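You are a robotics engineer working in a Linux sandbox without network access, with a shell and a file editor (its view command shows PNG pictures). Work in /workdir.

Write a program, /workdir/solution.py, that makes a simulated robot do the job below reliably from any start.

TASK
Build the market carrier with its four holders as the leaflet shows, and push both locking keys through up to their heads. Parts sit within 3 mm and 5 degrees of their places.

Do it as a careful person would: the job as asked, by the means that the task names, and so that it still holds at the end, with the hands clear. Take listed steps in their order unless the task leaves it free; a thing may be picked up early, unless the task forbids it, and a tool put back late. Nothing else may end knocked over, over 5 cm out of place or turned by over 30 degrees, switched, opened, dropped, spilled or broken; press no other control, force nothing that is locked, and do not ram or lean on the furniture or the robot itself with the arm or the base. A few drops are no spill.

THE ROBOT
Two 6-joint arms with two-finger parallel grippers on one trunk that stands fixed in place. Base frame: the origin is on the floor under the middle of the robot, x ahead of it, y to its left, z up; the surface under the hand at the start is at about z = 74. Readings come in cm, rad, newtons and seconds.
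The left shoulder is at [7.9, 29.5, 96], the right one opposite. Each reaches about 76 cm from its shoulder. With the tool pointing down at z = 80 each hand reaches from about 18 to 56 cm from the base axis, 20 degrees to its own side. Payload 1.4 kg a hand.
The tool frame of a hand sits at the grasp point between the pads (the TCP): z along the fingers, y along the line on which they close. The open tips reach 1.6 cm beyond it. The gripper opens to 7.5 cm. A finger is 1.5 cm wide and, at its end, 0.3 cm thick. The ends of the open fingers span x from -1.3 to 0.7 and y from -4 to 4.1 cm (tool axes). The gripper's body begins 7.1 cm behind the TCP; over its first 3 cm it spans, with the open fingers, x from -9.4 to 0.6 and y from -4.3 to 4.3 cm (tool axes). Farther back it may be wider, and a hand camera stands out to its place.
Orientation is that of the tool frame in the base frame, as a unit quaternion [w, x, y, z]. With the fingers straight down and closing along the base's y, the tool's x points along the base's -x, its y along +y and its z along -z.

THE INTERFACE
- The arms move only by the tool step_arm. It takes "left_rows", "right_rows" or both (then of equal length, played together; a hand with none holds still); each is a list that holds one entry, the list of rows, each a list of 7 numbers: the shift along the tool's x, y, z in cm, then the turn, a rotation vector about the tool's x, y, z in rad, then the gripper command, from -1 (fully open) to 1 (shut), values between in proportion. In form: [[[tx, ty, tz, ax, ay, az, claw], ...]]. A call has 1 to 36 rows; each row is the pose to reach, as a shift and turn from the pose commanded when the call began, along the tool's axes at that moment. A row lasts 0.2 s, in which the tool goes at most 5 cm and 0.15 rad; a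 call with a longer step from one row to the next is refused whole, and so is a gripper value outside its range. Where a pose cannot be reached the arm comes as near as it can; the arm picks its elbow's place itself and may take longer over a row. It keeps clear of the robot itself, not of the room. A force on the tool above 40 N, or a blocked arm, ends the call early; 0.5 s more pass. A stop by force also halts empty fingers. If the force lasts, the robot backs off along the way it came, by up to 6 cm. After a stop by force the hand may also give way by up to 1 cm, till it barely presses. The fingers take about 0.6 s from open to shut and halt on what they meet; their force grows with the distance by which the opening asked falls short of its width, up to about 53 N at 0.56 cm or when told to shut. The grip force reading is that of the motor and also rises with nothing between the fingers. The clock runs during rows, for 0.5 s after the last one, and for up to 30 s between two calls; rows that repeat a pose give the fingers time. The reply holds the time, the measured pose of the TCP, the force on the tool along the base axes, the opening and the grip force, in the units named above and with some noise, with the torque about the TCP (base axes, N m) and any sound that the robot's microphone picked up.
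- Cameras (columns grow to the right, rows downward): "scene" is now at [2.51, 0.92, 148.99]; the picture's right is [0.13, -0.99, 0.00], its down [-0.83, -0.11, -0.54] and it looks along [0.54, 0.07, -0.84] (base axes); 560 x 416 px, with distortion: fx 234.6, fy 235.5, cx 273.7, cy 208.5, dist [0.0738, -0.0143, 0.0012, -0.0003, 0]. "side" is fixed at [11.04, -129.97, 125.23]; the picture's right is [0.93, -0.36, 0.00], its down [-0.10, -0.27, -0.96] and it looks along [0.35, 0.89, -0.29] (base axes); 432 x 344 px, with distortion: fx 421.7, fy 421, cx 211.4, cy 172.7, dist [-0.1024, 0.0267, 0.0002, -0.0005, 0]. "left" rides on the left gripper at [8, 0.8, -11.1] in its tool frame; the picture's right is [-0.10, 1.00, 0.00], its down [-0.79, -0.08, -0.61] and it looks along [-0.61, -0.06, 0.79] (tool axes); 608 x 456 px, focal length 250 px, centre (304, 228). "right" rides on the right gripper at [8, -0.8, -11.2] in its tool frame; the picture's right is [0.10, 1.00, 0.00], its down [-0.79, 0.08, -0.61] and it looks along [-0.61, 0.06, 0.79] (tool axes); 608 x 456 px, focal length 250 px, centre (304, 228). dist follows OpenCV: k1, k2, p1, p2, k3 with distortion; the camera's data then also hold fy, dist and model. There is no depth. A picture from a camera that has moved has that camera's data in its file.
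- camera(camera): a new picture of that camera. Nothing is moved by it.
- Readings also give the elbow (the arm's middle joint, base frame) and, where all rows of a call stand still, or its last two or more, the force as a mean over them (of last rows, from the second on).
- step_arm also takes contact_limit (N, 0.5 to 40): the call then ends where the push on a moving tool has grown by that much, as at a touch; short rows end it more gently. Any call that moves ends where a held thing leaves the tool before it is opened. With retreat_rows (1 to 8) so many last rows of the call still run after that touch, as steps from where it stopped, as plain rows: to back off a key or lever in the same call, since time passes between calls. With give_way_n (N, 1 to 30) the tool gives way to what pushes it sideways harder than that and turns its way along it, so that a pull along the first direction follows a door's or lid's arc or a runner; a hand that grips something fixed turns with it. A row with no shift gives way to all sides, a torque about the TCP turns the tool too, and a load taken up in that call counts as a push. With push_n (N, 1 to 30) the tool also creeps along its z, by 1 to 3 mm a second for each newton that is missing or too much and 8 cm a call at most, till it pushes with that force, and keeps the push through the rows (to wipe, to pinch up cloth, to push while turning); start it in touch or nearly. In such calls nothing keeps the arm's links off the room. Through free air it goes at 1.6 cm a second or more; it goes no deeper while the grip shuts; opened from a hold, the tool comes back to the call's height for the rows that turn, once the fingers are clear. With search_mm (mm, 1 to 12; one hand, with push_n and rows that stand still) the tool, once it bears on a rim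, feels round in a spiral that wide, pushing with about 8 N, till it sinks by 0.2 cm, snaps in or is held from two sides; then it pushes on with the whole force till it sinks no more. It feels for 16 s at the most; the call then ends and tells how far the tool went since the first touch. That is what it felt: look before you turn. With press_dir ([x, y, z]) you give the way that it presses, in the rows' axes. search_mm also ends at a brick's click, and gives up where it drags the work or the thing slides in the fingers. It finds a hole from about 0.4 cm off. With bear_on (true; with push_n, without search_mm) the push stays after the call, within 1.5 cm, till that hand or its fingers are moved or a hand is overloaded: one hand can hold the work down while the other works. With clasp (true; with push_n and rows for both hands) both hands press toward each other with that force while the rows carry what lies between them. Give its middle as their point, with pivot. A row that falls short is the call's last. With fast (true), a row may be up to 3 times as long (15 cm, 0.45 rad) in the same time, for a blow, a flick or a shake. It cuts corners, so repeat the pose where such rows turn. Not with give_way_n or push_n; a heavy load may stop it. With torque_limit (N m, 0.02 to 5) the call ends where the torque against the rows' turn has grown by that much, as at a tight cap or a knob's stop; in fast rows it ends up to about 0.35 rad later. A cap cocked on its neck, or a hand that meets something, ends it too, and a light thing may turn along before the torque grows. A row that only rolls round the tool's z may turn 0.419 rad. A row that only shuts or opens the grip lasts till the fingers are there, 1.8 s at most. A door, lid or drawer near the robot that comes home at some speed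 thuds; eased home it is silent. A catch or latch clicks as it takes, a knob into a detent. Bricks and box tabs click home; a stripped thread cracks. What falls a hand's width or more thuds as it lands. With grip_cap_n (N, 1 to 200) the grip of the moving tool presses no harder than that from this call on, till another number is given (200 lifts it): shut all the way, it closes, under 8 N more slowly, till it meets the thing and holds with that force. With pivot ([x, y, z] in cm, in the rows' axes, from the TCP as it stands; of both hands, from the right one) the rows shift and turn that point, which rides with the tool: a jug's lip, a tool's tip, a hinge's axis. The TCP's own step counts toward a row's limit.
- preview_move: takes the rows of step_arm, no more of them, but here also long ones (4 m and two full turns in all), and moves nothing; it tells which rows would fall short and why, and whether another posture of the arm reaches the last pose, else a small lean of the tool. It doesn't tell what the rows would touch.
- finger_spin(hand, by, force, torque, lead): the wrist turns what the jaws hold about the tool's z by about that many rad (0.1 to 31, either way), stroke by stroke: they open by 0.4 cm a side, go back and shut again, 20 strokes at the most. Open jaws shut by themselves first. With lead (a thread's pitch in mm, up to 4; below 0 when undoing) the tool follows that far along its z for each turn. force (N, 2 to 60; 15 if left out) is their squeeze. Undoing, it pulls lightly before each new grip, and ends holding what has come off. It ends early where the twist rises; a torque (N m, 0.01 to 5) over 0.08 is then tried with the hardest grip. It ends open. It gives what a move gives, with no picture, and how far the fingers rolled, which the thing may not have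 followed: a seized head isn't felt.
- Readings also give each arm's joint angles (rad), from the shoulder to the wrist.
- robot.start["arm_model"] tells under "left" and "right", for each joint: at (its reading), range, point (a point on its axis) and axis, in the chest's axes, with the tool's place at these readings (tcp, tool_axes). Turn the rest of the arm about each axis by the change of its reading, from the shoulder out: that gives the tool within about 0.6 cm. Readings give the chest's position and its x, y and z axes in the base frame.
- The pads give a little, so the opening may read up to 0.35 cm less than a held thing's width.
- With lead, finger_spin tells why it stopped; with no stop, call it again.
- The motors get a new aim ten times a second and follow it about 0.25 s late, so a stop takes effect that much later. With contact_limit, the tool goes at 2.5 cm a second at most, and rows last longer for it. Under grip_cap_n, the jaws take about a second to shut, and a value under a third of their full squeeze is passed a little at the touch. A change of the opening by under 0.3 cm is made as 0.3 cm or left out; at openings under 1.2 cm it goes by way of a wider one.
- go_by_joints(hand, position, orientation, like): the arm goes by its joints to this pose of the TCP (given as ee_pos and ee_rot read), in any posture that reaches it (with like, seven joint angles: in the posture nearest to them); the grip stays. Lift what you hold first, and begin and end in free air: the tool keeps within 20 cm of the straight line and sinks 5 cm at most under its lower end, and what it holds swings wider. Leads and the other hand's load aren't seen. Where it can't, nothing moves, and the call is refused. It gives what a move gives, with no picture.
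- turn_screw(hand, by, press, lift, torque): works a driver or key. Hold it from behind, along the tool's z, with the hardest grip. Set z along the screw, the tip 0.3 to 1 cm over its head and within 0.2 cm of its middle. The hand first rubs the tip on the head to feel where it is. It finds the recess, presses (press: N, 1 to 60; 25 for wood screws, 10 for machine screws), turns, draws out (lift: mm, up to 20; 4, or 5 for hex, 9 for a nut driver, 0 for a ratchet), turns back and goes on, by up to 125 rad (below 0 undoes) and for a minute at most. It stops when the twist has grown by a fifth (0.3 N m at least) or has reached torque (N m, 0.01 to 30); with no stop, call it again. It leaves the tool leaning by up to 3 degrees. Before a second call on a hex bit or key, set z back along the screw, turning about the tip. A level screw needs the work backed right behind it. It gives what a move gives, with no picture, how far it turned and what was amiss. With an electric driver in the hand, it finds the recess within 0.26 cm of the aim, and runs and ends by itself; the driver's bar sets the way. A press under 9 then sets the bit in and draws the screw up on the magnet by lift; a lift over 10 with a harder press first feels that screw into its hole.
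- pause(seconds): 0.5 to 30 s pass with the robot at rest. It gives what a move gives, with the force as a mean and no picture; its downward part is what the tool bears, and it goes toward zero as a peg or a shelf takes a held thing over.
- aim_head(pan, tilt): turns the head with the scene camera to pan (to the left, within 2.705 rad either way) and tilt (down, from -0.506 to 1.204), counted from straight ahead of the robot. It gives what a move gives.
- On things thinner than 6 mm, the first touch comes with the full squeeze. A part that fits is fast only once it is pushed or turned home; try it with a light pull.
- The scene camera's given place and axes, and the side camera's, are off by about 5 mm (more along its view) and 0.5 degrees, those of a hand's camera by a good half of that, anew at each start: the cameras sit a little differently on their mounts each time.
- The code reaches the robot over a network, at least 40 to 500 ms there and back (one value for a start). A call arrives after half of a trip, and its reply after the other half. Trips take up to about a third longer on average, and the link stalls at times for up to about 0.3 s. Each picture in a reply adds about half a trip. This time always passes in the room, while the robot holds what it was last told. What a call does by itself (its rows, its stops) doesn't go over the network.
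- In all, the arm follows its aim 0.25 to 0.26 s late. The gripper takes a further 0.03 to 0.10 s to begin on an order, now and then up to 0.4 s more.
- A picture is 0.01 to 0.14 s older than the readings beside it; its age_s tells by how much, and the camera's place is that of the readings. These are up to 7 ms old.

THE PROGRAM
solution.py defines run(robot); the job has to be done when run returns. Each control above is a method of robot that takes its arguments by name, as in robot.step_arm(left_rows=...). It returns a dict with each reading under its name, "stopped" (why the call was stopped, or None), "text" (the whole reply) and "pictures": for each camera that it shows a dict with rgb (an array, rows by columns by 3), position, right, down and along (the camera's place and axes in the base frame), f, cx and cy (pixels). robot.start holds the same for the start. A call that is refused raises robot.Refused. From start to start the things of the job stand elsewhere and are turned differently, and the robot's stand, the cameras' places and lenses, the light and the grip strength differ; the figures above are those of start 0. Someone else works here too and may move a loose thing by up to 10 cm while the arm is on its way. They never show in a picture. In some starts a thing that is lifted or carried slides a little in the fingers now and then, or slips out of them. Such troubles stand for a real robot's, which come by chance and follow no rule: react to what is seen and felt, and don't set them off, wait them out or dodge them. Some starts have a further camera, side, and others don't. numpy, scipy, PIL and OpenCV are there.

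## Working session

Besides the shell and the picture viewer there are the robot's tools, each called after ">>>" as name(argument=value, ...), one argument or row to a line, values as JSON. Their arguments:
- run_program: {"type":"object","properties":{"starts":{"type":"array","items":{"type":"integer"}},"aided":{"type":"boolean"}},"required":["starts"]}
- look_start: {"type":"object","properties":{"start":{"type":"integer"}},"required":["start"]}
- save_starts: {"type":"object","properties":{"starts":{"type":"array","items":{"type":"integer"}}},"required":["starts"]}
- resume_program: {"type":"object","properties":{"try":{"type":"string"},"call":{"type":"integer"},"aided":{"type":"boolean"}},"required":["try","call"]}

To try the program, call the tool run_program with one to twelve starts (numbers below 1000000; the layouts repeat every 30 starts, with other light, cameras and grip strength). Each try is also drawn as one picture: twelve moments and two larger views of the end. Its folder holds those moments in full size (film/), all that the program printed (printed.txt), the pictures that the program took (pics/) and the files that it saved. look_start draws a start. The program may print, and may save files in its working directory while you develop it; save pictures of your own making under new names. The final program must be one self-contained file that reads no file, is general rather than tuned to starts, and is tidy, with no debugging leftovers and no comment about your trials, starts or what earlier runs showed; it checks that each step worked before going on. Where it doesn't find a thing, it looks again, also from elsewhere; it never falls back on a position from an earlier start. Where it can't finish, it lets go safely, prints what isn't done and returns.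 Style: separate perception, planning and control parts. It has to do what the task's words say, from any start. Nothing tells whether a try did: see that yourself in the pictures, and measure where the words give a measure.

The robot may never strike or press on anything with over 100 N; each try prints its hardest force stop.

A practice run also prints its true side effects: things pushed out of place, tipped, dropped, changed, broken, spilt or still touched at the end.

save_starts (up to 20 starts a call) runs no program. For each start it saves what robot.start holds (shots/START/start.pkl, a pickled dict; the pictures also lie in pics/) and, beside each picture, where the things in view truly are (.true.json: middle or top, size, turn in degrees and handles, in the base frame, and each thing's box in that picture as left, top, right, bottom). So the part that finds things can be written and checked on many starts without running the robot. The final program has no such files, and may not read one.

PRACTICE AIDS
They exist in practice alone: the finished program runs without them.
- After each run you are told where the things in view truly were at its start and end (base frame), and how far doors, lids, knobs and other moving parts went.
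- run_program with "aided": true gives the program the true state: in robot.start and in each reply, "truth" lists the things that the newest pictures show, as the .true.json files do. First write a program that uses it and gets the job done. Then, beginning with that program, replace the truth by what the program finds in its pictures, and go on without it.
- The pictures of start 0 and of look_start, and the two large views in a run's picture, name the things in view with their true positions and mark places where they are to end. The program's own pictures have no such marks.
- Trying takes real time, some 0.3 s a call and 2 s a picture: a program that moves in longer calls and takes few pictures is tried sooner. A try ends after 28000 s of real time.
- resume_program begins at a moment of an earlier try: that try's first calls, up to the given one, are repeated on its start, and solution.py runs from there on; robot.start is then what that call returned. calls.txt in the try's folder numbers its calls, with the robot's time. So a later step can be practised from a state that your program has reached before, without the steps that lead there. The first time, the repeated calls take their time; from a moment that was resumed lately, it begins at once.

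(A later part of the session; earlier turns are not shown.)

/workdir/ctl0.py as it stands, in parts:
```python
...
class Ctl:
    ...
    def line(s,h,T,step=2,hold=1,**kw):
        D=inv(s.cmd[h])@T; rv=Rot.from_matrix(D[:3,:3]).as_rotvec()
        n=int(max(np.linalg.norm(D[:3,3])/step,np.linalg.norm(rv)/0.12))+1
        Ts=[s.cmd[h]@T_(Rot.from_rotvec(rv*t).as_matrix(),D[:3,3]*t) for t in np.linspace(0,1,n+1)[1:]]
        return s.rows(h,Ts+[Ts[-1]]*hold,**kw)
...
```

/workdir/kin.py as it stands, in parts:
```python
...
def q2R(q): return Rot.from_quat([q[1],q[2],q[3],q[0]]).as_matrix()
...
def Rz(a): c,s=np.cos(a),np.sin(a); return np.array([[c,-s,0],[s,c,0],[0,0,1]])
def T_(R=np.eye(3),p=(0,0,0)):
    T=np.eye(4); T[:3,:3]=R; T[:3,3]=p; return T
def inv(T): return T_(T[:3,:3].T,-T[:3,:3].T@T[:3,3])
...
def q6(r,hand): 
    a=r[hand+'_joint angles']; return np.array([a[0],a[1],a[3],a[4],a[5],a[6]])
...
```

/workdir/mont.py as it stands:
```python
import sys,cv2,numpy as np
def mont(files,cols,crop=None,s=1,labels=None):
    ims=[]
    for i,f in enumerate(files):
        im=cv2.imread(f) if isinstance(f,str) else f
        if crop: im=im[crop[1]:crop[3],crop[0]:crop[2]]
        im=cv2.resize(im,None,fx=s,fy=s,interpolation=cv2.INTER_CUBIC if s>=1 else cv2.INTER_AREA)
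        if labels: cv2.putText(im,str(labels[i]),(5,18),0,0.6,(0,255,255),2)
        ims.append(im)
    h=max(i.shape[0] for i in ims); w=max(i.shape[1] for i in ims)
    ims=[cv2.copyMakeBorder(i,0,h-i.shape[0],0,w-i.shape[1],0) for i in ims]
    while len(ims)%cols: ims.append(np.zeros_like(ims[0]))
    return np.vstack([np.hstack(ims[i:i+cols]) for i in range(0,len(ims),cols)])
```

```bash
cd /workdir; cut -c1-150 runs/006_start2/printed.txt | head -56
```

```text
1 v left err [-0.19 -0.31  0.02] [ 0.44 -0.26  0.94] [ 0.007 -0.008  0.011 -0.01  -0.007 -0.011] [-5.3, 3.3, -1.1]
2 v left err [-0.06  0.25  0.43] [-0.76 -0.72 -1.09] [-0.007 -0.026  0.027 -0.018 -0.002  0.012] [-6.0, 4.1, -2.3]
3 v left err [-0.5   0.27  0.34] [-0.79  0.01  0.75] [ 0.004 -0.016  0.013  0.012  0.011 -0.008] [-5.2, 2.6, -1.0]
4 v left err [ 0.02 -0.07  0.84] [-0.59  0.62 -0.44] [ 0.004 -0.013 -0.012  0.013  0.007  0.012] [-1.4, 0.2, 1.3]
5 v left err [-0.17  0.03  0.28] [0.55 0.14 0.33] [-0.001 -0.016  0.016 -0.008 -0.005 -0.004] [-4.8, 4.1, -1.5]
6 v left err [ 0.05 -0.13  0.63] [-0.51  0.26 -0.28] [ 0.007 -0.01  -0.012  0.013  0.01   0.011] [-0.4, -0.4, 1.5]
7 v left err [-0.77  0.28 -0.14] [-0.23  1.43 -0.31] [ 0.006 -0.011  0.021  0.011  0.013  0.011] [-4.3, 2.1, -2.0]
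8 v left err [0.08 0.   0.71] [0.41 0.23 0.15] [-0.005 -0.011 -0.015  0.021 -0.007 -0.007] [1.3, 0.6, 1.7]
9 v left err [-0.48  0.26  0.13] [-0.39 -0.56  0.93] [ 0.004 -0.016  0.018  0.002  0.01  -0.012] [-5.3, 2.0, -1.0]
10 v left err [0.01 0.28 0.64] [-0.48 -0.24 -0.22] [-0.005 -0.017 -0.007  0.018  0.008 -0.001] [-0.4, -0.7, 1.7]
11 v left err [0.04 0.07 0.34] [-0.4  -0.85 -0.97] [-0.007 -0.012  0.003 -0.005 -0.01   0.011] [-5.0, 4.3, -1.1]
12 v left err [-0.63  0.65  0.14] [ 0.33  0.8  -0.64] [-0.003 -0.021  0.026  0.008  0.003  0.008] [-4.9, 3.1, -0.7]
13 v left err [-0.18  0.22 -0.4 ] [-0.48  1.37  0.44] [-0.009  0.013 -0.005  0.013 -0.015 -0.011] [4.5, -1.5, -0.4]
14 v left err [-0.23 -0.01 -0.32] [ 0.95  1.03 -0.78] [-0.003  0.014 -0.012  0.023 -0.008  0.017] [4.0, -1.2, -0.4]
15 v left err [-0.12  0.23  0.33] [-0.51 -0.43 -0.94] [-0.004 -0.022  0.024 -0.012 -0.002  0.012] [-5.8, 4.3, -0.7]
16 v left err [-0.04  0.01  0.36] [-0.14 -0.48  0.96] [ 0.004 -0.009 -0.002  0.005  0.01  -0.01 ] [-1.0, -0.1, 1.5]
17 v left err [ 0.08 -0.23  0.6 ] [ 0.7  -0.33 -1.01] [-0.004 -0.006 -0.019  0.019 -0.014  0.012] [0.5, 1.3, 2.3]
18 v left err [ 0.06 -0.14  0.55] [-0.48 -0.31  0.86] [ 0.008 -0.006 -0.014  0.016  0.013 -0.006] [1.0, -1.2, 2.0]
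19 v left err [0.24 0.35 0.76] [-0.48  0.67 -1.14] [-0.007 -0.018 -0.006  0.011  0.007  0.012] [-0.2, 1.0, 1.4]
20 v left err [-0.05  0.26  0.16] [-0.78 -0.08 -0.83] [-0.002 -0.023  0.034 -0.022  0.009  0.012] [-6.1, 4.1, 0.1]
21 v left err [-0.08 -0.27  0.61] [ 0.1  -0.9  -0.88] [-0.001 -0.012 -0.012  0.01  -0.01   0.013] [0.7, 0.1, 0.8]
22 v left err [0.44 0.26 0.55] [ 0.33 -0.75  0.26] [-0.011 -0.014 -0.008  0.011  0.007 -0.017] [-1.7, 0.9, 1.9]
23 v left err [0.09 0.01 0.55] [ 0.07 -0.73 -0.81] [-0.01  -0.013 -0.007  0.012 -0.01   0.005] [-0.9, 0.1, 1.5]
24 v left err [ 0.07 -0.21  0.77] [-0.21 -1.06 -0.9 ] [-0.005 -0.019 -0.009  0.01  -0.011  0.012] [0.4, -0.4, 1.5]
25 v left err [ 3.12 -1.55  3.22] [ -1.54   0.15 -15.06] [-0.107  0.053 -0.2    0.132  0.009  0.157] [2.9, -2.8, -0.3]
26 v left err [ 2.56 -1.23  3.47] [ -4.59   2.29 -16.14] [-0.057  0.056 -0.191  0.136  0.069  0.228] [1.8, -1.3, 0.1]
27 v left err [ 3.59 -1.76  3.72] [  0.03   0.81 -16.  ] [-0.141  0.057 -0.236  0.177 -0.012  0.141] [2.2, -3.1, -0.9]
28 v left err [-1.31 -1.4   3.29] [ -1.97  -1.76 -13.62] [ 0.108 -0.178 -0.07   0.25   0.085  0.338] [2.9, -0.9, 1.7]
29 v right err [ 0.03 -0.14  0.87] [ 0.74 -0.36  0.94] [-0.006 -0.017 -0.006  0.009 -0.005  0.011] [-0.1, -0.9, 0.9]
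30 v right err [0.04 0.3  0.43] [ 0.16 -0.79  0.98] [-0.004 -0.011 -0.008  0.012 -0.014  0.013] [0.8, 1.0, 2.4]
31 v right err [ 0.23 -0.11  0.65] [0.63 0.01 0.63] [-0.004 -0.013 -0.007  0.011  0.005  0.009] [1.3, 0.5, 2.2]
32 v right err [-0.44 -0.54  0.22] [-0.69  0.28  0.76] [-0.001 -0.015  0.015  0.016 -0.002  0.012] [-3.9, -4.9, -1.5]
33 v right err [-0.05 -0.57  0.45] [-0.04  0.55  0.77] [-0.006 -0.016  0.009  0.013  0.006  0.008] [-4.7, -6.4, -1.3]
34 v right err [-0.58 -0.39  0.02] [-0.3   1.17 -0.5 ] [ 0.002 -0.009  0.012  0.017 -0.007 -0.006] [-5.1, -4.1, -1.3]
35 v right err [-0.14  0.21  0.78] [-0.49  0.58 -0.41] [ 0.002 -0.017 -0.01   0.017 -0.008 -0.009] [1.6, -0.2, 2.4]
36 v right err [ 0.03 -0.1   0.31] [-0.55 -0.3  -0.26] [-0.005 -0.012  0.011 -0.005 -0.011 -0.01 ] [-6.0, -5.9, -1.9]
37 v right err [ 0.17 -0.05  0.68] [ 0.06 -0.92 -0.96] [ 0.004 -0.017 -0.012  0.019  0.017 -0.012] [0.0, 0.8, 2.3]
38 v right err [-0.67 -0.57  0.06] [-1.03  0.34  0.62] [-0.002 -0.02   0.026  0.01  -0.01   0.014] [-3.9, -4.9, -1.0]
39 v right err [ 0.15 -0.14  0.79] [-1.13 -0.63 -0.34] [-0.001 -0.031  0.027 -0.016  0.011 -0.006] [-7.1, -7.2, -1.6]
40 v right err [-0.05 -0.35  0.4 ] [0.89 0.11 0.54] [-0.002 -0.035  0.048 -0.028  0.01   0.007] [-5.8, -6.4, -3.3]
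41 v right err [-0.09 -0.16 -0.08] [-0.7   0.87  0.41] [ 0.001  0.012 -0.009  0.014  0.01   0.005] [3.3, 1.9, 1.3]
42 v right err [-0.16  0.34  0.29] [-0.57 -0.33  0.2 ] [ 0.007 -0.009 -0.003  0.005 -0.008  0.009] [0.3, 0.3, 1.0]
43 v right err [-0.06  0.   -0.18] [-1.18 -0.21  0.69] [-0.008  0.013 -0.01   0.011 -0.016  0.008] [3.3, 2.3, 0.9]
44 v right err [ 0.09 -0.15  0.71] [-0.03 -0.95 -0.96] [ 0.001 -0.013 -0.014  0.013  0.01  -0.014] [0.1, 0.9, 1.8]
45 v right err [-0.23  0.12 -0.18] [-1.19  0.28  0.46] [ 0.007  0.014 -0.01   0.017  0.002  0.016] [3.3, 2.5, 0.6]
46 v right err [-0.32 -0.14  0.02] [ 0.65 -0.1  -0.79] [ 0.    -0.016 -0.006  0.029  0.006 -0.014] [1.4, 1.5, 1.8]
47 v right err [-0.13 -0.05 -0.26] [ 0.92  1.04 -0.42] [ 0.012  0.012 -0.006  0.009  0.02  -0.005] [3.7, 0.1, -0.7]
48 v right err [-0.25  0.21  0.04] [ 0.7   0.82 -1.  ] [ 0.007  0.012 -0.014  0.019 -0.008 -0.01 ] [3.1, 2.0, 0.5]
49 v right err [-0.28 -0.12  0.25] [0.44 0.66 0.28] [ 0.004 -0.019  0.018 -0.007  0.011  0.009] [-5.1, -1.5, -1.4]
50 v right err [-0.32  0.26  0.1 ] [-0.5  -0.61  0.24] [ 0.005 -0.018  0.021 -0.011 -0.011  0.008] [-4.4, -1.0, -1.1]
51 v right err [0.   0.08 0.51] [-0.77 -0.14 -0.58] [-0.002 -0.013 -0.007  0.011 -0.008 -0.011] [0.7, 0.3, 1.0]
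52 v right err [ 0.17 -0.04  0.59] [-0.39 -1.12 -0.78] [ 0.006 -0.018 -0.009  0.01   0.012 -0.008] [0.3, 0.1, 2.4]
53 v right err [1.76 1.81 4.17] [-2.53  4.01  2.26] [-0.087  0.156 -0.257  0.15  -0.085 -0.025] [2.0, 1.2, 1.7]
54 grip left err [2.96 1.33 2.28] [-9.66 -0.15 -8.89] [-0.033  0.043 -0.107 -0.021  0.125  0.184] [0.6, 0.8, -1.5]
55 grip right err [1.84 8.48 4.19] [-6.79 -0.42 -9.82] [ 0.144  0.237 -0.425  0.16  -0.037 -0.055] [-0.2, 0.9, 2.6]
57 grip left err [2.96 1.33 2.29] [-9.66 -0.15 -8.89] [-0.033  0.043 -0.107 -0.021  0.125  0.184] [1.4, 0.9, -1.2]
```

```bash
cd /workdir; python3 -c "
from mont import *
import pickle
L=pickle.load(open('runs/006_start2/log.pkl','rb'))
I=[15,17,21,23,26,28,42,44,47,49,51,52]
cv2.imwrite('v/a.png',mont([L[i]['pic']['rgb'][:330,50:560,::-1].copy() for i in I],3,None,1,I))
print({k for l in L for k in l['r']})
print(L[25]['r'])
"
```

```text
{'chest axes', 'left_moment', 'left_elbow', 'right_finger_gap', 'right_mean force', "left joints allow a turn about the tool's z of", 'head pan, tilt', 'right_moment', 'right_contact_force', 'left_finger_gap', 'left_ee_rot', 'left_joint angles', 'right_joint angles', 'right_ee_rot', 'right_ee_pos', 't', 'left_contact_force', 'right hand out of reach, approached as far as the arm can', 'right_grip_force', 'right_elbow', 'left_ee_pos', 'left_grip_force', 'left_mean force', 'chest position', "right joints allow a turn about the tool's z of", 'stopped', 'left hand out of reach, approached as far as the arm can'}
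{'stopped': None, 't': 153.5, 'left_ee_pos': [20.67, 10.86, 86.98], 'left_ee_rot': [0.067, 0.742, 0.667, -0.019], 'left_contact_force': [2.9, -2.8, -0.3], 'left_moment': [0.02, -0.01, 0.07], 'left_finger_gap': 7.51, 'left_grip_force': 0.1, 'left_joint angles': [1.019, -0.021, 0.0, 2.286, 0.737, 1.559, -0.658], 'left_elbow': [6.8, 28.7, 122.39], 'left hand out of reach, approached as far as the arm can': "row 10 (row 10: the arm would meet the robot's body; short by 2.4 cm and 0.122 rad)", 'right_ee_pos': [26.19, -36.22, 104.04], 'right_ee_rot': [0.089, 0.089, 0.992, -0.012], 'right_contact_force': [2.4, 0.2, 1.9], 'right_moment': [-0.04, -0.02, -0.06], 'right_finger_gap': 7.51, 'right_grip_force': 0.1, 'right_joint angles': [-0.284, -0.197, 0.0, 1.745, 1.415, 1.56, -0.106], 'right_elbow': [2.89, -29.1, 121.9], "left joints allow a turn about the tool's z of": [1.396, -2.967], 'chest position': [-0.0, -0.0, 96.0], 'chest axes': [[1.0, 0.0, 0.0], [0.0, 1.0, 0.0], [0.0, 0.0, 1.0]], 'head pan, tilt': [0.077, 1.089]}
```

View /workdir/v/a.png

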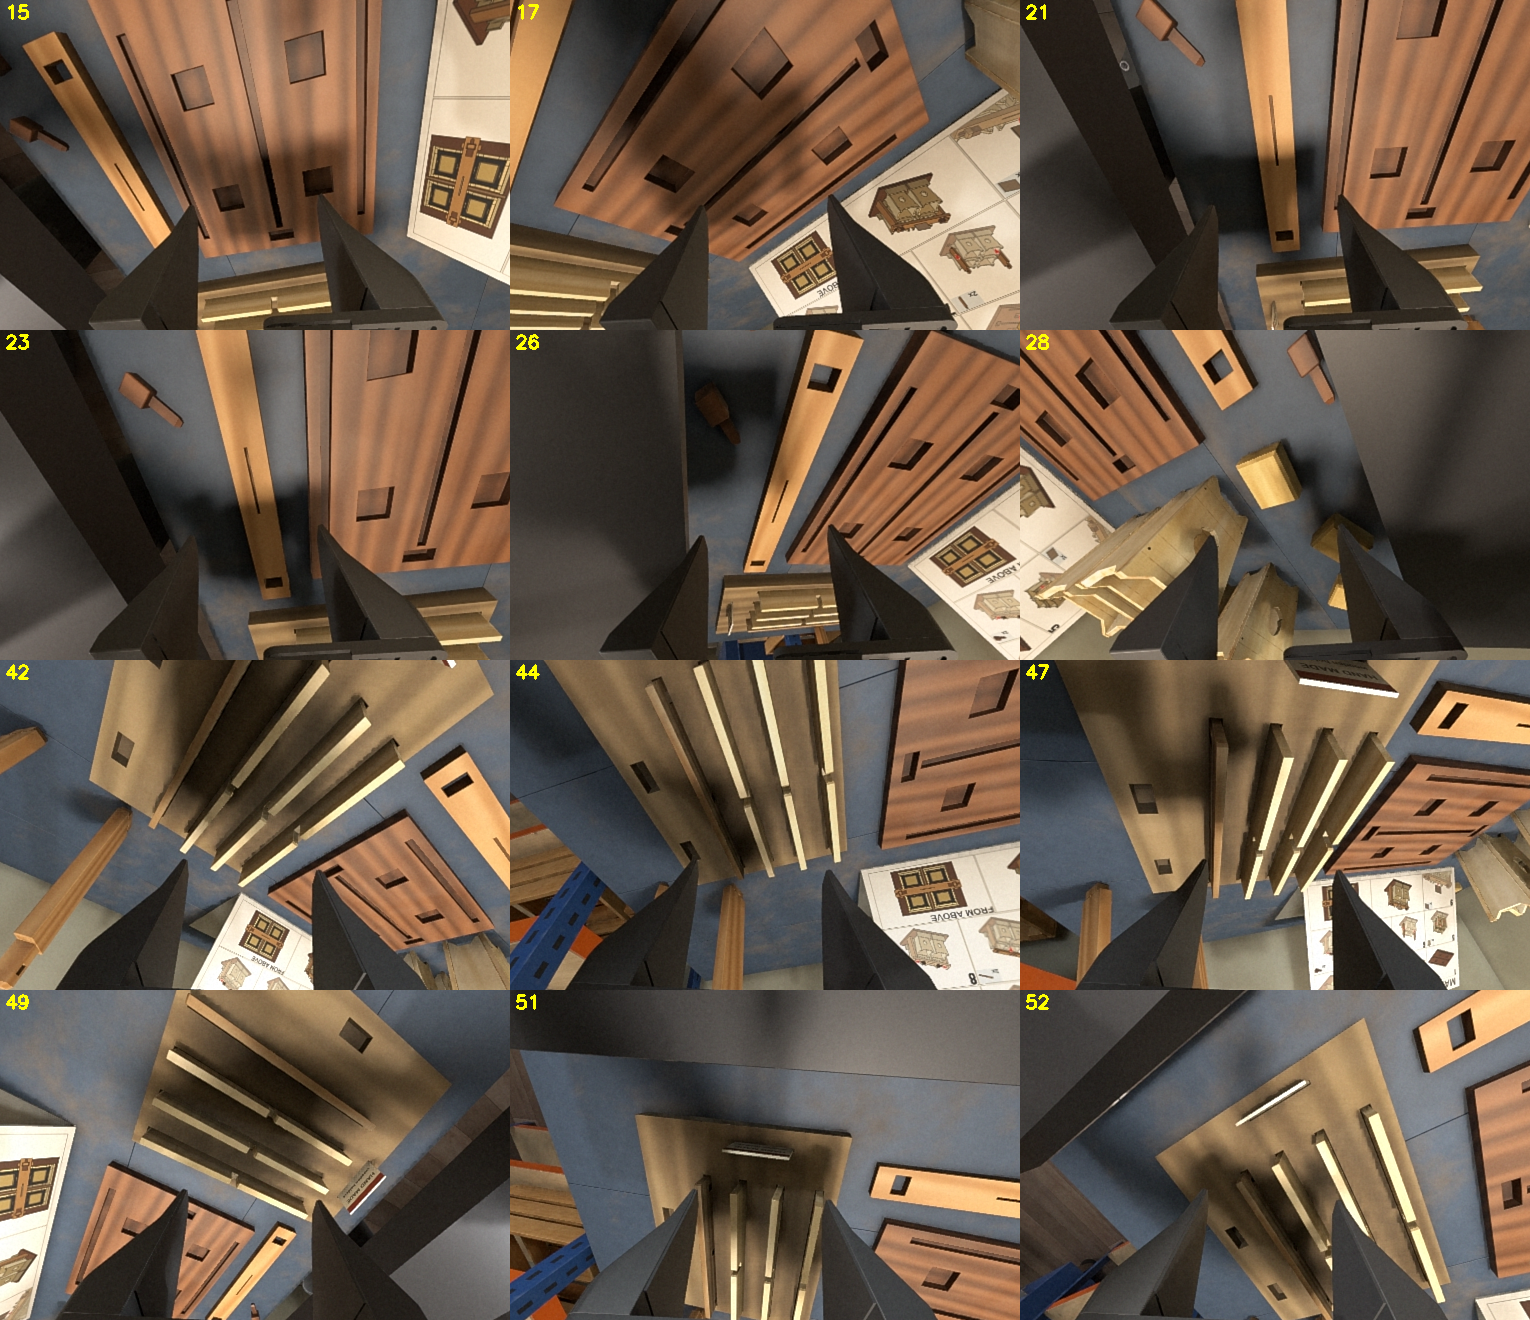

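```bash
cd /workdir; python3 -c "
from mont import *
import pickle
L=pickle.load(open('runs/006_start2/log.pkl','rb'))
I=[54,57,60,66,72,58]
cv2.imwrite('v/a.png',mont([L[i]['pic']['rgb'][:,:,::-1].copy() for i in I],3,None,0.85,I))
I=[56,62,68,74]
cv2.imwrite('v/b.png',mont([L[i]['pic']['rgb'][:,:,::-1].copy() for i in I],2,(60,40,330,230),2.5,I))
"
```

```text
(no output)
```

View /workdir/v/a.png

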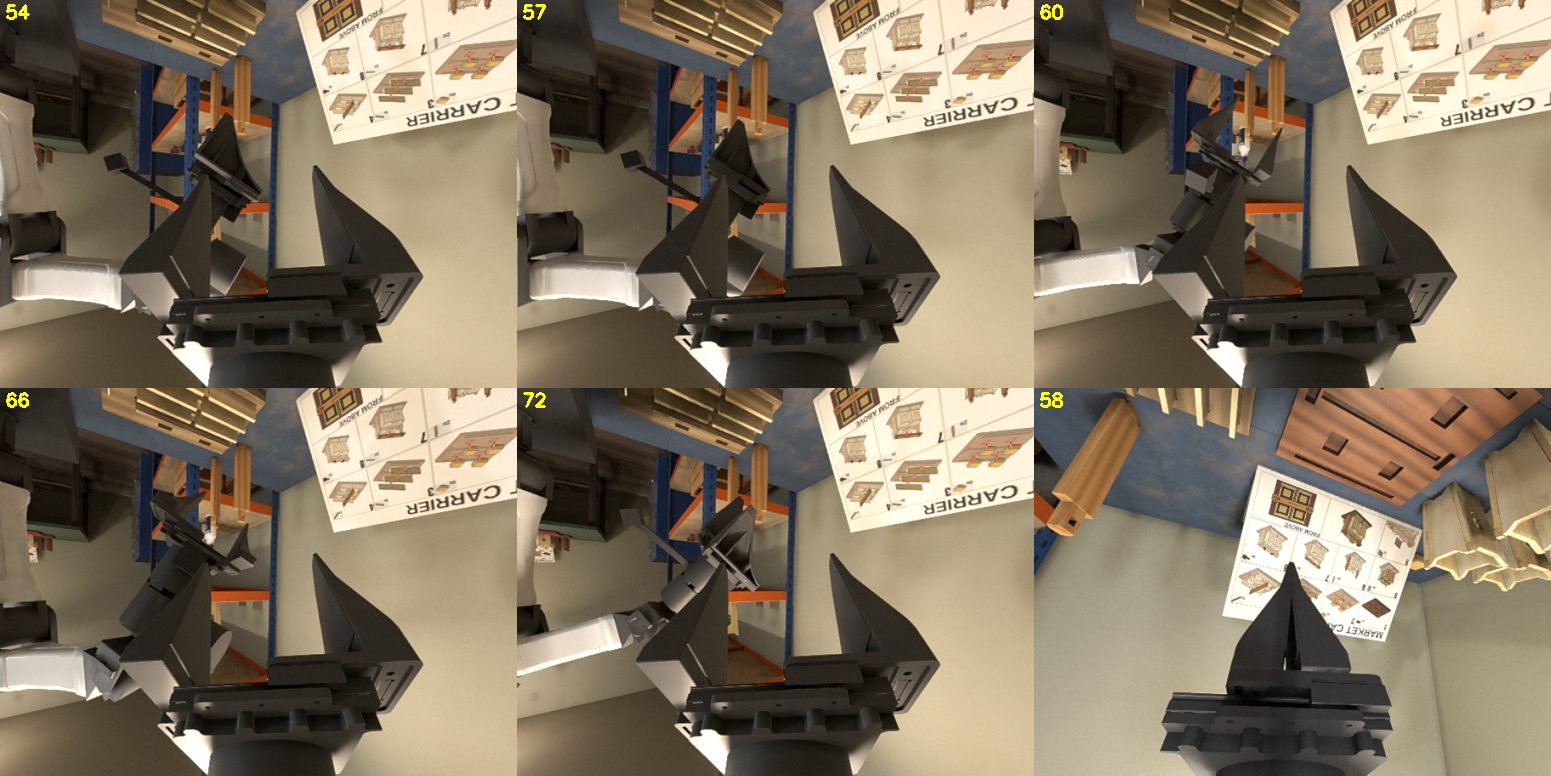

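View /workdir/v/b.png

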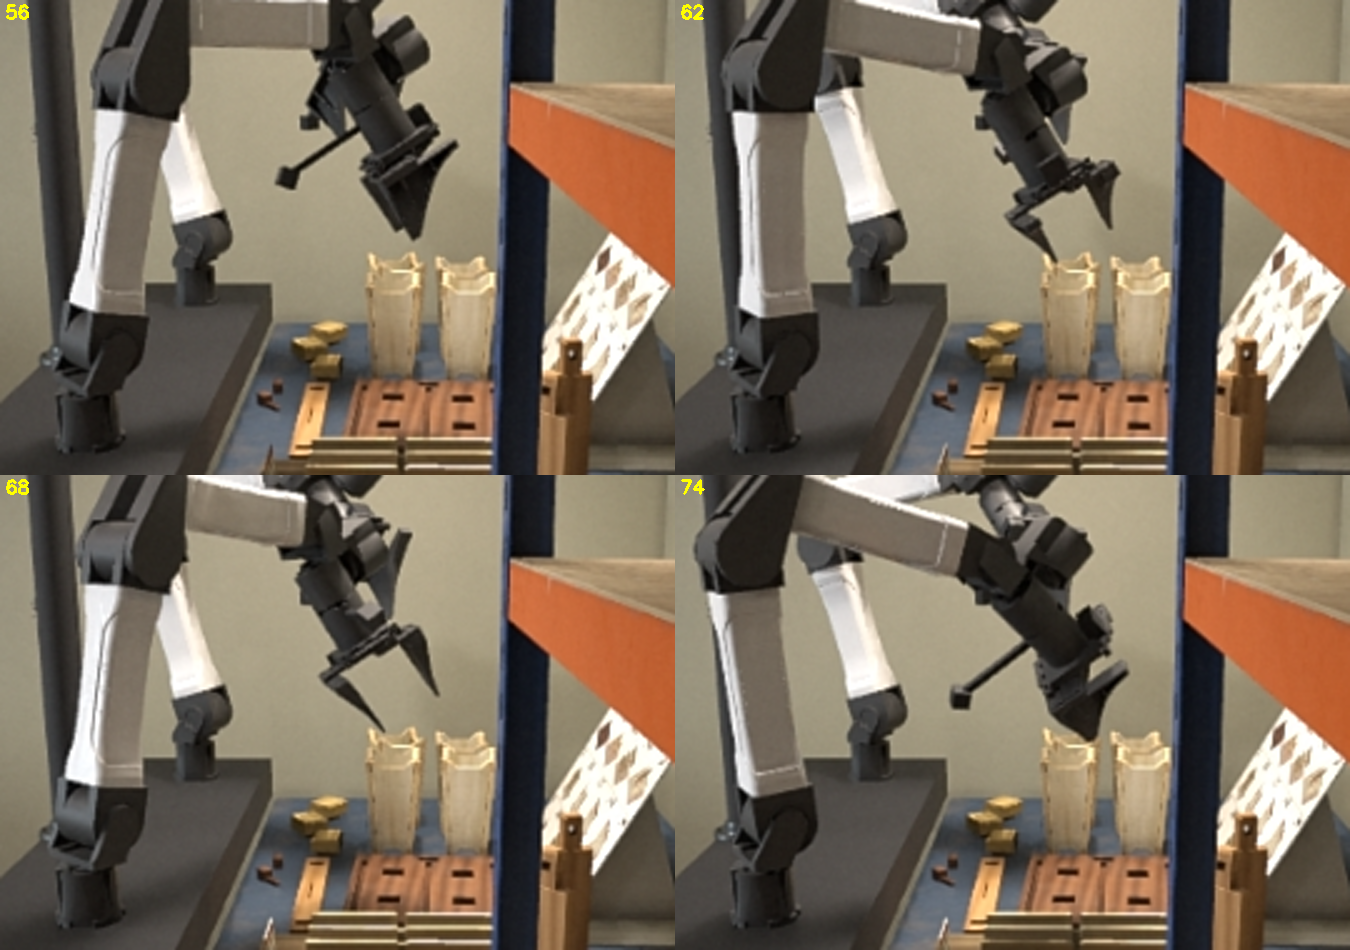

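```bash
cd /workdir; cat > tools.py <<'E'
import pickle,cv2,numpy as np
from kin import *
from mont import mont
from scipy.ndimage import map_coordinates
from scipy.optimize import least_squares
np.set_printoptions(suppress=True,linewidth=170,precision=3)
def camT(p):
    R=np.array([p['right'],p['down'],p['along']]).T; U,_,V=np.linalg.svd(R); return T_(U@V,p['position'])
def expT(x): return T_(Rot.from_rotvec(x[3:]).as_matrix(),x[:3])
def logT(T): return np.r_[T[:3,3],Rot.from_matrix(T[:3,:3]).as_rotvec()]
def app(T,P): return np.asarray(P)@T[:3,:3].T+T[:3,3]
def proj(p,C,P):
    X=app(inv(C),P); x=X[...,:2]/np.maximum(X[...,2:],0.5)
    if 'dist' in p:
        k1,k2,p1,p2,_=p['dist']; r2=(x**2).sum(-1,keepdims=True); a,b=x[...,:1],x[...,1:]
        x=x*(1+k1*r2+k2*r2*r2)+np.concatenate([2*p1*a*b+p2*(r2+2*a*a),p1*(r2+2*b*b)+2*p2*a*b],-1)
    return x*[p['f'],p.get('fy',p['f'])]+[p['cx']-0.5,p['cy']-0.5]
def rectify(p,C,T,x0,x1,y0,y1,s):
    X,Y=np.meshgrid(np.arange(x0,x1,1/s),np.arange(y1,y0,-1/s))
    uv=proj(p,C,app(T,np.stack([X,Y,0*X],-1))).astype(np.float32)
    return cv2.remap(p['rgb'][:,:,::-1],uv[...,0],uv[...,1],cv2.INTER_CUBIC)
def grid(im,x0,x1,y0,y1,s,step=1):
    im=im.copy(); o=im.copy()
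    for x in np.arange(np.ceil(x0),x1,step):
        cv2.line(o,(int(round((x-x0)*s)),0),(int(round((x-x0)*s)),im.shape[0]),(0,255,0),1); cv2.putText(im,'%g'%x,(int((x-x0)*s)+1,10),0,0.35,(0,255,255))
    for y in np.arange(np.ceil(y0),y1,step):
        cv2.line(o,(0,int(round((y1-y)*s))),(im.shape[1],int(round((y1-y)*s))),(0,255,0),1); cv2.putText(im,'%g'%y,(0,int((y1-y)*s)-1),0,0.35,(0,255,255))
    return cv2.addWeighted(im,0.8,o,0.2,0)
def rect(cx,cy,w,h,z):
    P=[(cx-w/2,cy-h/2,z),(cx+w/2,cy-h/2,z),(cx+w/2,cy+h/2,z),(cx-w/2,cy+h/2,z)]
    return [(P[i],P[(i+1)%4]) for i in range(4)]
def draw(p,C,E,s=2,col=(0,255,0),im=None):
    if im is None: im=cv2.resize(p['rgb'][:,:,::-1],None,fx=s,fy=s,interpolation=cv2.INTER_CUBIC)
    for a,b in E:
        uv=(proj(p,C,np.linspace(a,b,8))+0.5)*s-0.5
        cv2.polylines(im,[np.int32(np.clip(uv,-5000,5000)*16)],False,col,1,cv2.LINE_AA,4)
    return im
E
python3 -c "
from tools import *
L=pickle.load(open('runs/006_start2/log.pkl','rb'))
F=T_(Rz(np.radians(-93)),(41.5,7.9,75.8))
ims=[]
for i in [3,5,9,31,34,38]:
    p=L[i]['pic']; ims.append(rectify(p,camT(p),F,-17,17,-14,14,14))
    ims[-1]=grid(ims[-1],-17,17,-14,14,14,2)
cv2.imwrite('v/a.png',mont(ims,3))
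"
```

```text
(no output)
```

View /workdir/v/a.png

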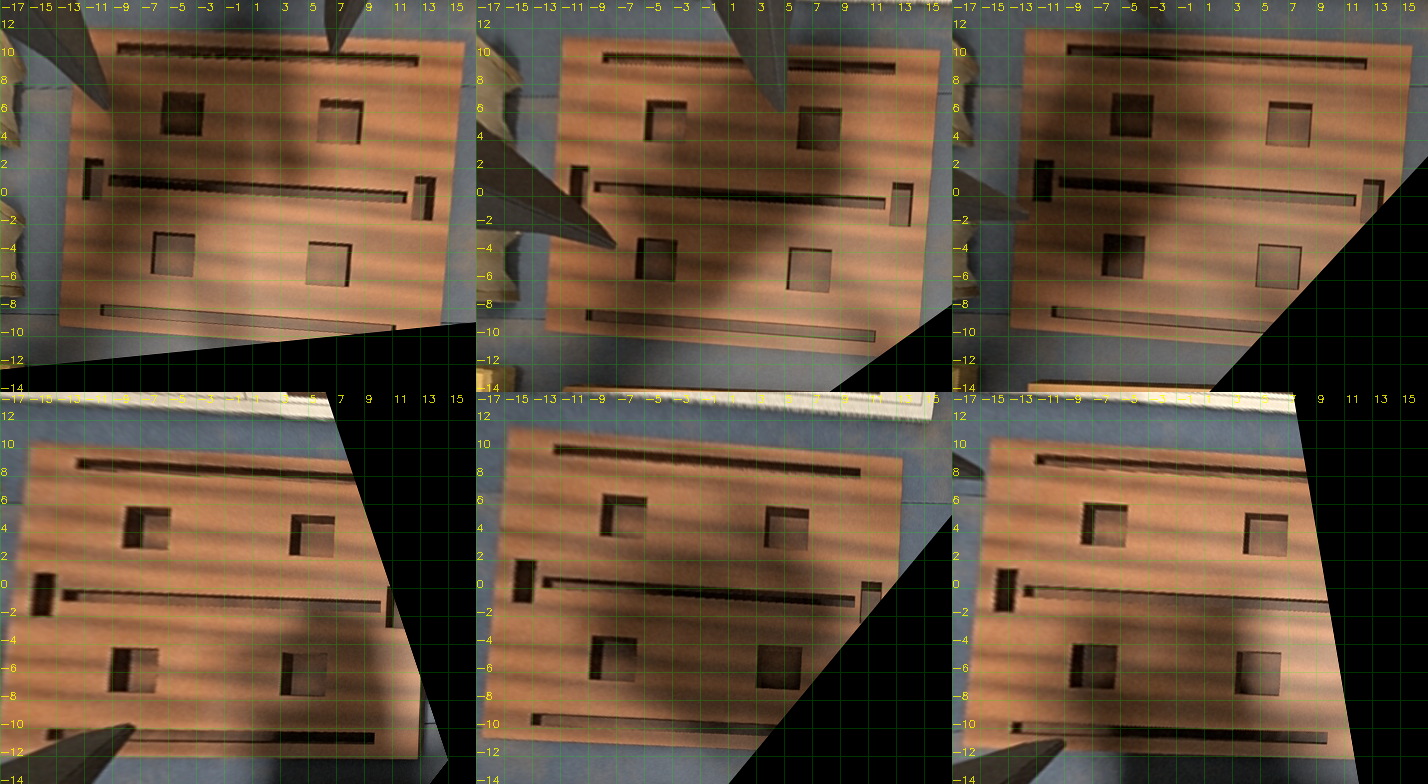

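```bash
cd /workdir; cat > ed.py <<'E'
from tools import *
def samples(E,step=0.5):
    P=[];D=[];I=[]
    for i,(a,b) in enumerate(E):
        a,b=np.array(a,float),np.array(b,float); l=np.linalg.norm(b-a); n=max(1,int(l/step))
        t=(np.arange(n)+.5)/n; t=0.5+(t-.5)*max(0,(l-0.2))/l
        P.append(a+t[:,None]*(b-a)); D.append(np.tile((b-a)/l,(n,1))); I.append(np.full(n,i))
    return np.vstack(P),np.vstack(D),np.concatenate(I)
def prep(p):
    if 'F' not in p:
        p['F']=p['rgb'].astype(np.float32)
        m=np.zeros(p['rgb'].shape[:2],np.uint8)
        if 'dist' not in p:
            cv2.fillPoly(m,[np.int32([(240,190),(256,200),(256,300),(355,300),(355,190),(385,190),(520,320),(520,456),(100,456),(100,320)])],1)
        p['M']=m
    return p
def uvn(p,C,P,D):
    uv=proj(p,C,P); t=proj(p,C,P+0.05*D)-uv; t/=np.linalg.norm(t,axis=1,keepdims=True)+1e-9
    return uv,np.stack([-t[:,1],t[:,0]],1)
def inside(p,uv,m=3):
    h,w=p['M'].shape; k=(uv[:,0]>m)&(uv[:,0]<w-1-m)&(uv[:,1]>m)&(uv[:,1]<h-1-m)
    k[k]=p['M'][np.int32(uv[k,1]),np.int32(uv[k,0])]==0; return k
def omaps(p,sig):
    g=cv2.GaussianBlur(p['F'],(0,0),1.0); L=np.log(g+12)
    gx=cv2.Sobel(L,cv2.CV_32F,1,0)/8; gy=cv2.Sobel(L,cv2.CV_32F,0,1)/8
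    M=[]
    for k in range(8):
        a=k*np.pi/8; al=np.linalg.norm(gx*np.cos(a)+gy*np.sin(a),axis=2); ac=np.linalg.norm(-gx*np.sin(a)+gy*np.cos(a),axis=2)
        e=np.clip((al-1.5*ac-0.02)/0.08,0,1).astype(np.float32)
        d=cv2.distanceTransform((e<0.5).astype(np.uint8),cv2.DIST_L2,3)
        M.append(np.exp(-.5*(d/sig)**2))
    return np.array(M)
def score(p,M,C,P,D):
    uv,n=uvn(p,C,P,D); k=inside(p,uv); b=np.int32(np.round(np.arctan2(n[k,1],n[k,0])/(np.pi/8)))%8
    return (M[b,np.int32(uv[k,1]+.5),np.int32(uv[k,0]+.5)]-0.3).sum()
def measure(p,uv,n,R):
    s=np.arange(-R-2,R+2.01,0.5); t=np.stack([n[:,1],-n[:,0]],1); pr=0
    for o in (-1.5,-.5,.5,1.5):
        X=(uv[:,None]+s[None,:,None]*n[:,None]+o*t[:,None]).astype(np.float32)
        pr=pr+cv2.remap(p['F'],X[...,0],X[...,1],cv2.INTER_CUBIC,borderMode=cv2.BORDER_REPLICATE)/4
    g=np.linalg.norm(pr[:,2:]-pr[:,:-2],axis=2); s=s[1:-1]
    rel=g/(pr[:,1:-1].mean(2)+15)
    pk=np.zeros_like(g,bool); pk[:,1:-1]=(g[:,1:-1]>g[:,:-2])&(g[:,1:-1]>=g[:,2:])
    sc=np.where(pk&(np.abs(s)<=R),np.minimum(rel,0.25)*np.exp(-.5*(s/(0.6*R))**2),0); j=np.clip(sc.argmax(1),1,len(s)-2); i=np.arange(len(j))
    a,b,c=g[i,j-1],g[i,j],g[i,j+1]
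    d=s[j]+0.25*(a-c)/np.minimum(a-2*b+c,-1e-6)
    return d,np.where(sc.max(1)>0,np.clip((rel[i,j]-0.04)/0.12,0,1),0)
def fitcam(p,C,P,D,Rs=(6,4,3,2,2)):
    for R in Rs:
        uv,n=uvn(p,C,P,D); k=inside(p,uv); d,w=measure(p,uv[k],n[k],R); tg=((uv[k]*n[k]).sum(1)+d)
        f=lambda x:w*((proj(p,C@expT(x),P[k])*n[k]).sum(1)-tg)
        o=least_squares(f,np.zeros(6),loss='cauchy',f_scale=R/5); C=C@expT(o.x)
    r=o.fun[w>.5]; return C,np.median(np.abs(r)),(np.abs(r)<.7).sum(),k.sum(),np.linalg.inv(o.jac.T@o.jac)
def floorE(g):
    E=rect(0,0,27.4,21.6,0)
    for sx in(-1,1):
        for sy in(-1,1): E+=rect(sx*g[0],sy*g[1],g[2],g[3],0)
        E+=rect(sx*g[4],0,g[5],g[6],0)
    for y in(-1,0,1): E+=rect(0,y*g[7],g[8],g[9],0)
    return E
E
cat > fl1.py <<'E'
from ed import *
import itertools
L=pickle.load(open('runs/006_start2/log.pkl','rb'))
F=T_(Rz(np.radians(-93)),(41.5,7.9,75.8))
g=np.array([5.5,4.8,3.1,3.1,11.9,1.5,2.9,9.6,21.4,0.9])
P,D,I=samples(floorE(g),0.5); P=app(F,P); D=D@F[:3,:3].T
out={}
for i,l in enumerate(L[:54]):
    if l['cam']=='scene': continue
    p=prep(l['pic']); C=camT(p); h=l['cam']; T=T_(q2R(l['r'][h+'_ee_rot']),l['r'][h+'_ee_pos'])
    if inside(p,proj(p,C,P)).sum()<170: continue
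    M=omaps(p,3); H=[]
    for a in itertools.product(np.radians(np.arange(-6,6.1,1.5)),repeat=3):
        c=T@expT(np.r_[0,0,0,a])@inv(T)@C; H.append((score(p,M,c,P[::3],D[::3]),c))
    H.sort(key=lambda x:-x[0])
    best=max((fitcam(p,c,P,D,(10,7,5,3,2,2)) for _,c in H[:4]),key=lambda x:x[2])
    e=logT(inv(T)@best[0]@inv(C)@T); out[i]=best[0]
    print(i,h,'%.2f %d/%d'%best[1:4],np.round(e[:3],2),np.round(np.degrees(e[3:]),2),np.round(q6(l['r'],h),2))
pickle.dump(out,open('cams6.pkl','wb'))
E
time python3 fl1.py
```

```text
1 left 0.39 305/485 [ 0.79  0.64 -0.23] [-1.37  1.33 -3.87] [0.57 0.7  1.12 1.22 1.59 0.11]
2 left 0.44 288/462 [ 0.75  0.09 -0.79] [ 0.4   4.16 -4.45] [ 0.62  0.69  1.11  1.33  1.57 -0.89]
3 left 0.45 300/496 [ 0.15  0.81 -0.2 ] [-1.99  0.95 -4.  ] [0.47 0.58 1.32 1.16 1.54 0.61]
4 left 0.36 306/477 [ 0.71 -0.36 -0.52] [ 3.52  1.59 -3.85] [ 0.5   0.35  1.73  0.86  1.53 -1.91]
5 left 0.36 316/491 [-0.5   0.24 -0.1 ] [-2.5  -0.9  -4.37] [0.58 0.66 1.26 1.29 1.56 1.24]
6 left 0.34 301/470 [ 0.7  -0.87 -0.14] [ 0.23  2.73 -3.97] [ 0.5   0.14  2.05  0.6   1.44 -1.33]
7 left 0.37 350/517 [ 0.84 -0.13 -0.4 ] [-2.15  2.77 -4.38] [ 0.51  0.39  1.53  1.    1.47 -0.29]
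8 left 0.30 338/500 [-0.33  0.53  0.28] [-2.84 -1.05 -3.91] [0.65 0.15 2.05 0.62 1.7  1.21]
9 left 0.28 292/479 [-0.15  0.11 -0.05] [-2.8  -1.23 -4.1 ] [0.43 0.47 1.47 1.13 1.55 1.31]
10 left 0.39 321/514 [ 0.8   0.41 -0.09] [-1.69  2.08 -4.46] [ 0.41  0.16  2.06  0.57  1.4  -0.04]
11 left 0.35 287/442 [ 0.82 -0.13 -0.78] [ 0.99  3.81 -4.58] [ 0.61  0.79  1.06  1.37  1.59 -1.22]
12 left 0.30 324/488 [ 0.86  0.46 -0.65] [ 1.09  4.22 -4.41] [ 0.6   0.52  1.48  1.03  1.57 -0.63]
13 left 0.37 362/538 [0.12 0.92 0.29] [-2.6   0.41 -3.77] [0.63 0.02 2.24 0.42 1.74 0.8 ]
14 left 0.49 319/529 [1.27 0.4  1.59] [ 0.29  1.61 -4.64] [ 0.7  -0.21  2.68 -0.06  1.72 -0.48]
15 left 0.37 265/427 [ 0.96 -0.23 -0.68] [ 0.33  4.1  -4.91] [ 0.69  0.76  1.14  1.28  1.57 -1.15]
16 left 0.37 336/477 [ 0.25  0.38 -0.17] [-3.3   0.4  -4.07] [0.51 0.58 1.54 0.94 1.56 0.6 ]
17 left 0.33 300/457 [1.05 0.68 0.01] [-1.41  2.23 -3.83] [ 0.69  0.4   1.86  0.55  1.75 -0.14]
18 left 0.37 322/462 [ 0.63  0.7  -0.  ] [-1.75  1.72 -4.02] [0.48 0.29 1.95 0.5  1.5  0.22]
19 left 0.32 284/461 [ 1.13 -0.92 -0.25] [ 3.54  0.83 -4.53] [ 0.63  0.29  1.96  0.68  1.51 -1.97]
20 left 0.38 263/423 [ 0.86  0.35 -0.71] [ 0.03  3.92 -4.33] [ 0.59  0.88  1.08  1.25  1.54 -0.74]
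21 left 0.38 215/336 [1.42 0.21 0.23] [-1.11  3.57 -4.71] [ 1.03  0.36  1.84  0.9   1.57 -0.63]
22 left 0.25 248/316 [-0.02  0.66  0.21] [-3.2  -1.46 -4.74] [0.63 0.15 2.2  0.6  1.52 0.95]
23 left 0.23 194/289 [ 1.37  0.18 -0.04] [-0.3   3.54 -4.98] [ 0.99  0.44  1.76  0.99  1.55 -0.77]
24 left 0.29 170/257 [ 1.52  0.18 -0.21] [ 0.28  3.16 -4.77] [ 1.02  0.56  1.66  1.09  1.61 -0.86]
25 left 0.34 229/379 [ 1.68 -0.01  0.25] [-0.83  3.27 -4.58] [ 1.02 -0.02  2.29  0.74  1.56 -0.66]
26 left 0.50 298/471 [1.66 0.51 0.81] [-1.7   2.84 -4.21] [ 0.96 -0.3   2.52  0.54  1.56 -0.39]
27 left 0.41 301/433 [ 1.62  0.26 -0.3 ] [-1.28  3.04 -4.12] [ 1.06  0.06  2.2   0.76  1.67 -0.32]
28 left 0.31 208/278 [ 0.31  0.37 -0.09] [-2.29  0.38 -4.09] [-0.04 -0.76  2.7   0.84  1.58  1.02]
29 right 0.32 319/495 [-0.06 -0.96  0.09] [-1.51  3.62 -3.54] [ 0.92  0.43  1.53  0.84  1.56 -1.53]
30 right 0.35 372/492 [ 0.22 -0.48  0.32] [ 0.5   2.71 -3.92] [ 1.17  0.36  2.31 -0.26  2.04 -1.24]
31 right 0.26 334/454 [ 0.   -0.41 -0.04] [ 1.41  3.11 -3.62] [ 0.88  0.28  2.    0.23  1.57 -0.81]
32 right 0.34 346/491 [-0.08 -0.43 -0.11] [ 1.23  3.56 -3.38] [ 0.83  0.61  1.38  0.9   1.58 -0.96]
33 right 0.40 310/477 [-0.3  -0.55  0.03] [ 0.96  4.21 -3.33] [ 0.86  0.77  1.03  1.12  1.5  -0.99]
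34 right 0.26 365/492 [ 0.24 -0.16  0.49] [ 2.27  0.07 -3.4 ] [0.84 0.63 1.25 0.9  1.61 0.11]
35 right 0.39 322/506 [-0.12 -0.36  0.47] [-0.45 -0.74 -3.53] [1.06 0.3  2.09 0.19 1.92 1.61]
36 right 0.43 319/502 [-0.05  0.16  0.28] [ 3.13  0.54 -3.18] [0.83 0.91 0.78 1.31 1.6  0.09]
37 right 0.40 318/458 [0.82 0.13 0.47] [ 1.97 -2.23 -3.49] [0.5  0.39 1.9  0.34 1.2  1.05]
38 right 0.29 308/445 [-0.34 -0.19  0.04] [ 1.8   3.34 -3.54] [ 0.94  0.58  1.38  0.85  1.64 -0.65]
39 right 0.41 314/493 [ 0.6  -0.04  0.62] [-0.18 -3.47 -3.05] [0.74 1.   0.58 1.47 1.57 1.5 ]
40 right 0.42 294/477 [-0.31 -0.59  0.  ] [ 1.01  4.23 -3.24] [ 0.87  0.86  0.88  1.22  1.54 -1.  ]
41 right 0.18 281/354 [ 0.44 -0.17 -0.54] [ 0.49  2.61 -3.45] [ 0.14 -0.19  2.3   0.7   1.36 -1.32]
42 right 0.17 217/270 [ 0.39 -0.35 -1.35] [ 3.29  0.55 -3.49] [ 0.41  0.07  2.01  0.79  1.62 -0.12]
43 right 0.26 194/274 [-0.38 -0.76 -0.2 ] [ 0.64  1.49 -3.36] [ 0.68 -0.12  2.17  0.81  1.77 -0.99]
44 right 0.29 212/294 [ 0.2  -0.31  0.33] [ 0.76 -0.62 -3.59] [0.25 0.21 1.74 1.06 1.58 0.68]
45 right 0.44 140/321 [ 1.69 -2.49  1.33] [ 1.53 -8.96 -2.95] [ 0.4  -0.06  2.26  0.64  1.58 -1.26]
47 right 0.25 433/517 [ 0.89 -0.17 -0.25] [ 2.15 -0.27 -3.3 ] [-0.01 -0.27  2.5   0.5   1.22  0.05]
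48 right 0.39 161/239 [ 0.41 -0.3   0.14] [-0.05 -1.35 -3.46] [ 0.45 -0.22  2.38  0.64  1.68  1.34]
49 right 0.19 181/260 [ 0.43 -0.55 -0.54] [ 0.21  2.46 -3.48] [ 0.44  0.39  1.51  1.33  1.57 -1.49]
50 right 0.14 169/210 [ 0.3   0.11 -0.04] [ 2.37 -0.17 -3.11] [ 0.37  0.54  1.44  1.31  1.61 -0.07]
51 right 0.24 187/226 [ 0.59 -0.72  0.03] [ 1.24 -1.78 -3.19] [0.59 0.2  1.99 1.19 1.64 0.7 ]
53 right 0.31 364/403 [ 0.13 -0.22  0.47] [ 2.35 -0.01 -3.2 ] [ 0.89 -0.5   2.44  0.79  1.79  0.03]
real	0m22.228s
user	0m21.590s
sys	0m0.588s
```

```bash
cd /workdir; cat > fl2.py <<'E'
from ed import *
L=pickle.load(open('runs/006_start2/log.pkl','rb')); cams=pickle.load(open('cams6.pkl','rb')); del cams[45]
F=T_(Rz(np.radians(-93)),(41.5,7.9,75.8))
g=np.array([5.5,4.8,3.1,3.1,11.9,1.5,2.9,9.6,21.4,0.9])
def pts(g,ref):
    E=floorE(g); P=[];D=[]
    for (a,b),(c,d) in zip(E,floorE(ref)):
        a,b=np.array(a),np.array(b); l=np.linalg.norm(np.subtract(d,c)); n=max(1,int(l/.4)); t=(np.arange(n)+.5)/n; t=0.5+(t-.5)*(l-.3)/l
        P.append(a+t[:,None]*(b-a)); D.append(np.tile((b-a)/np.linalg.norm(b-a),(n,1)))
    return app(F,np.vstack(P)),np.vstack(D)@F[:3,:3].T
cov={}
for it in range(6):
    P,D=pts(g,g); M=[]
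    for i in cams:
        p=prep(L[i]['pic']); o=fitcam(p,cams[i],P,D,(2,2)); cams[i]=o[0]; cov[i]=o[4]
        uv,n=uvn(p,cams[i],P,D); k=inside(p,uv); d,w=measure(p,uv[k],n[k],2); M.append((i,p,k,n[k],(uv[k]*n[k]).sum(1)+d,w))
    def f(x):
        Q,_=pts(x,g); return np.concatenate([w*((proj(p,cams[i],Q[k])*n).sum(1)-t) for i,p,k,n,t,w in M])
    o=least_squares(f,g,loss='cauchy',f_scale=.4); g=o.x; print(g,np.median(np.abs(o.fun[o.fun!=0])))
pickle.dump((cams,cov),open('cams6b.pkl','wb'))
ims=[]
for i in [17,37]:
    E=[(app(F,a),app(F,b)) for a,b in floorE(g)]; ims.append(draw(L[i]['pic'],cams[i],E,3)[0:700,300:1500])
cv2.imwrite('v/a.png',mont(ims,1))
E
time python3 fl2.py
```

```text
[ 5.526  4.876  3.088  3.079 11.844  1.437  3.039  9.564 21.338  0.852] 0.26452520290887804
[ 5.559  4.993  3.068  3.029 11.832  1.451  3.07   9.53  21.331  0.837] 0.2457899340240033
[ 5.59   5.022  3.075  3.074 11.823  1.462  3.067  9.49  21.338  0.823] 0.2281709553272151
[ 5.603  5.022  3.076  3.08  11.817  1.474  3.064  9.452 21.348  0.828] 0.1905256403218516
[ 5.607  5.015  3.073  3.077 11.816  1.479  3.064  9.43  21.352  0.837] 0.16128522016678914
[ 5.608  5.01   3.073  3.074 11.814  1.48   3.062  9.416 21.352  0.843] 0.15008826742817405
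real	0m8.710s
user	0m11.133s
sys	0m0.333s
```

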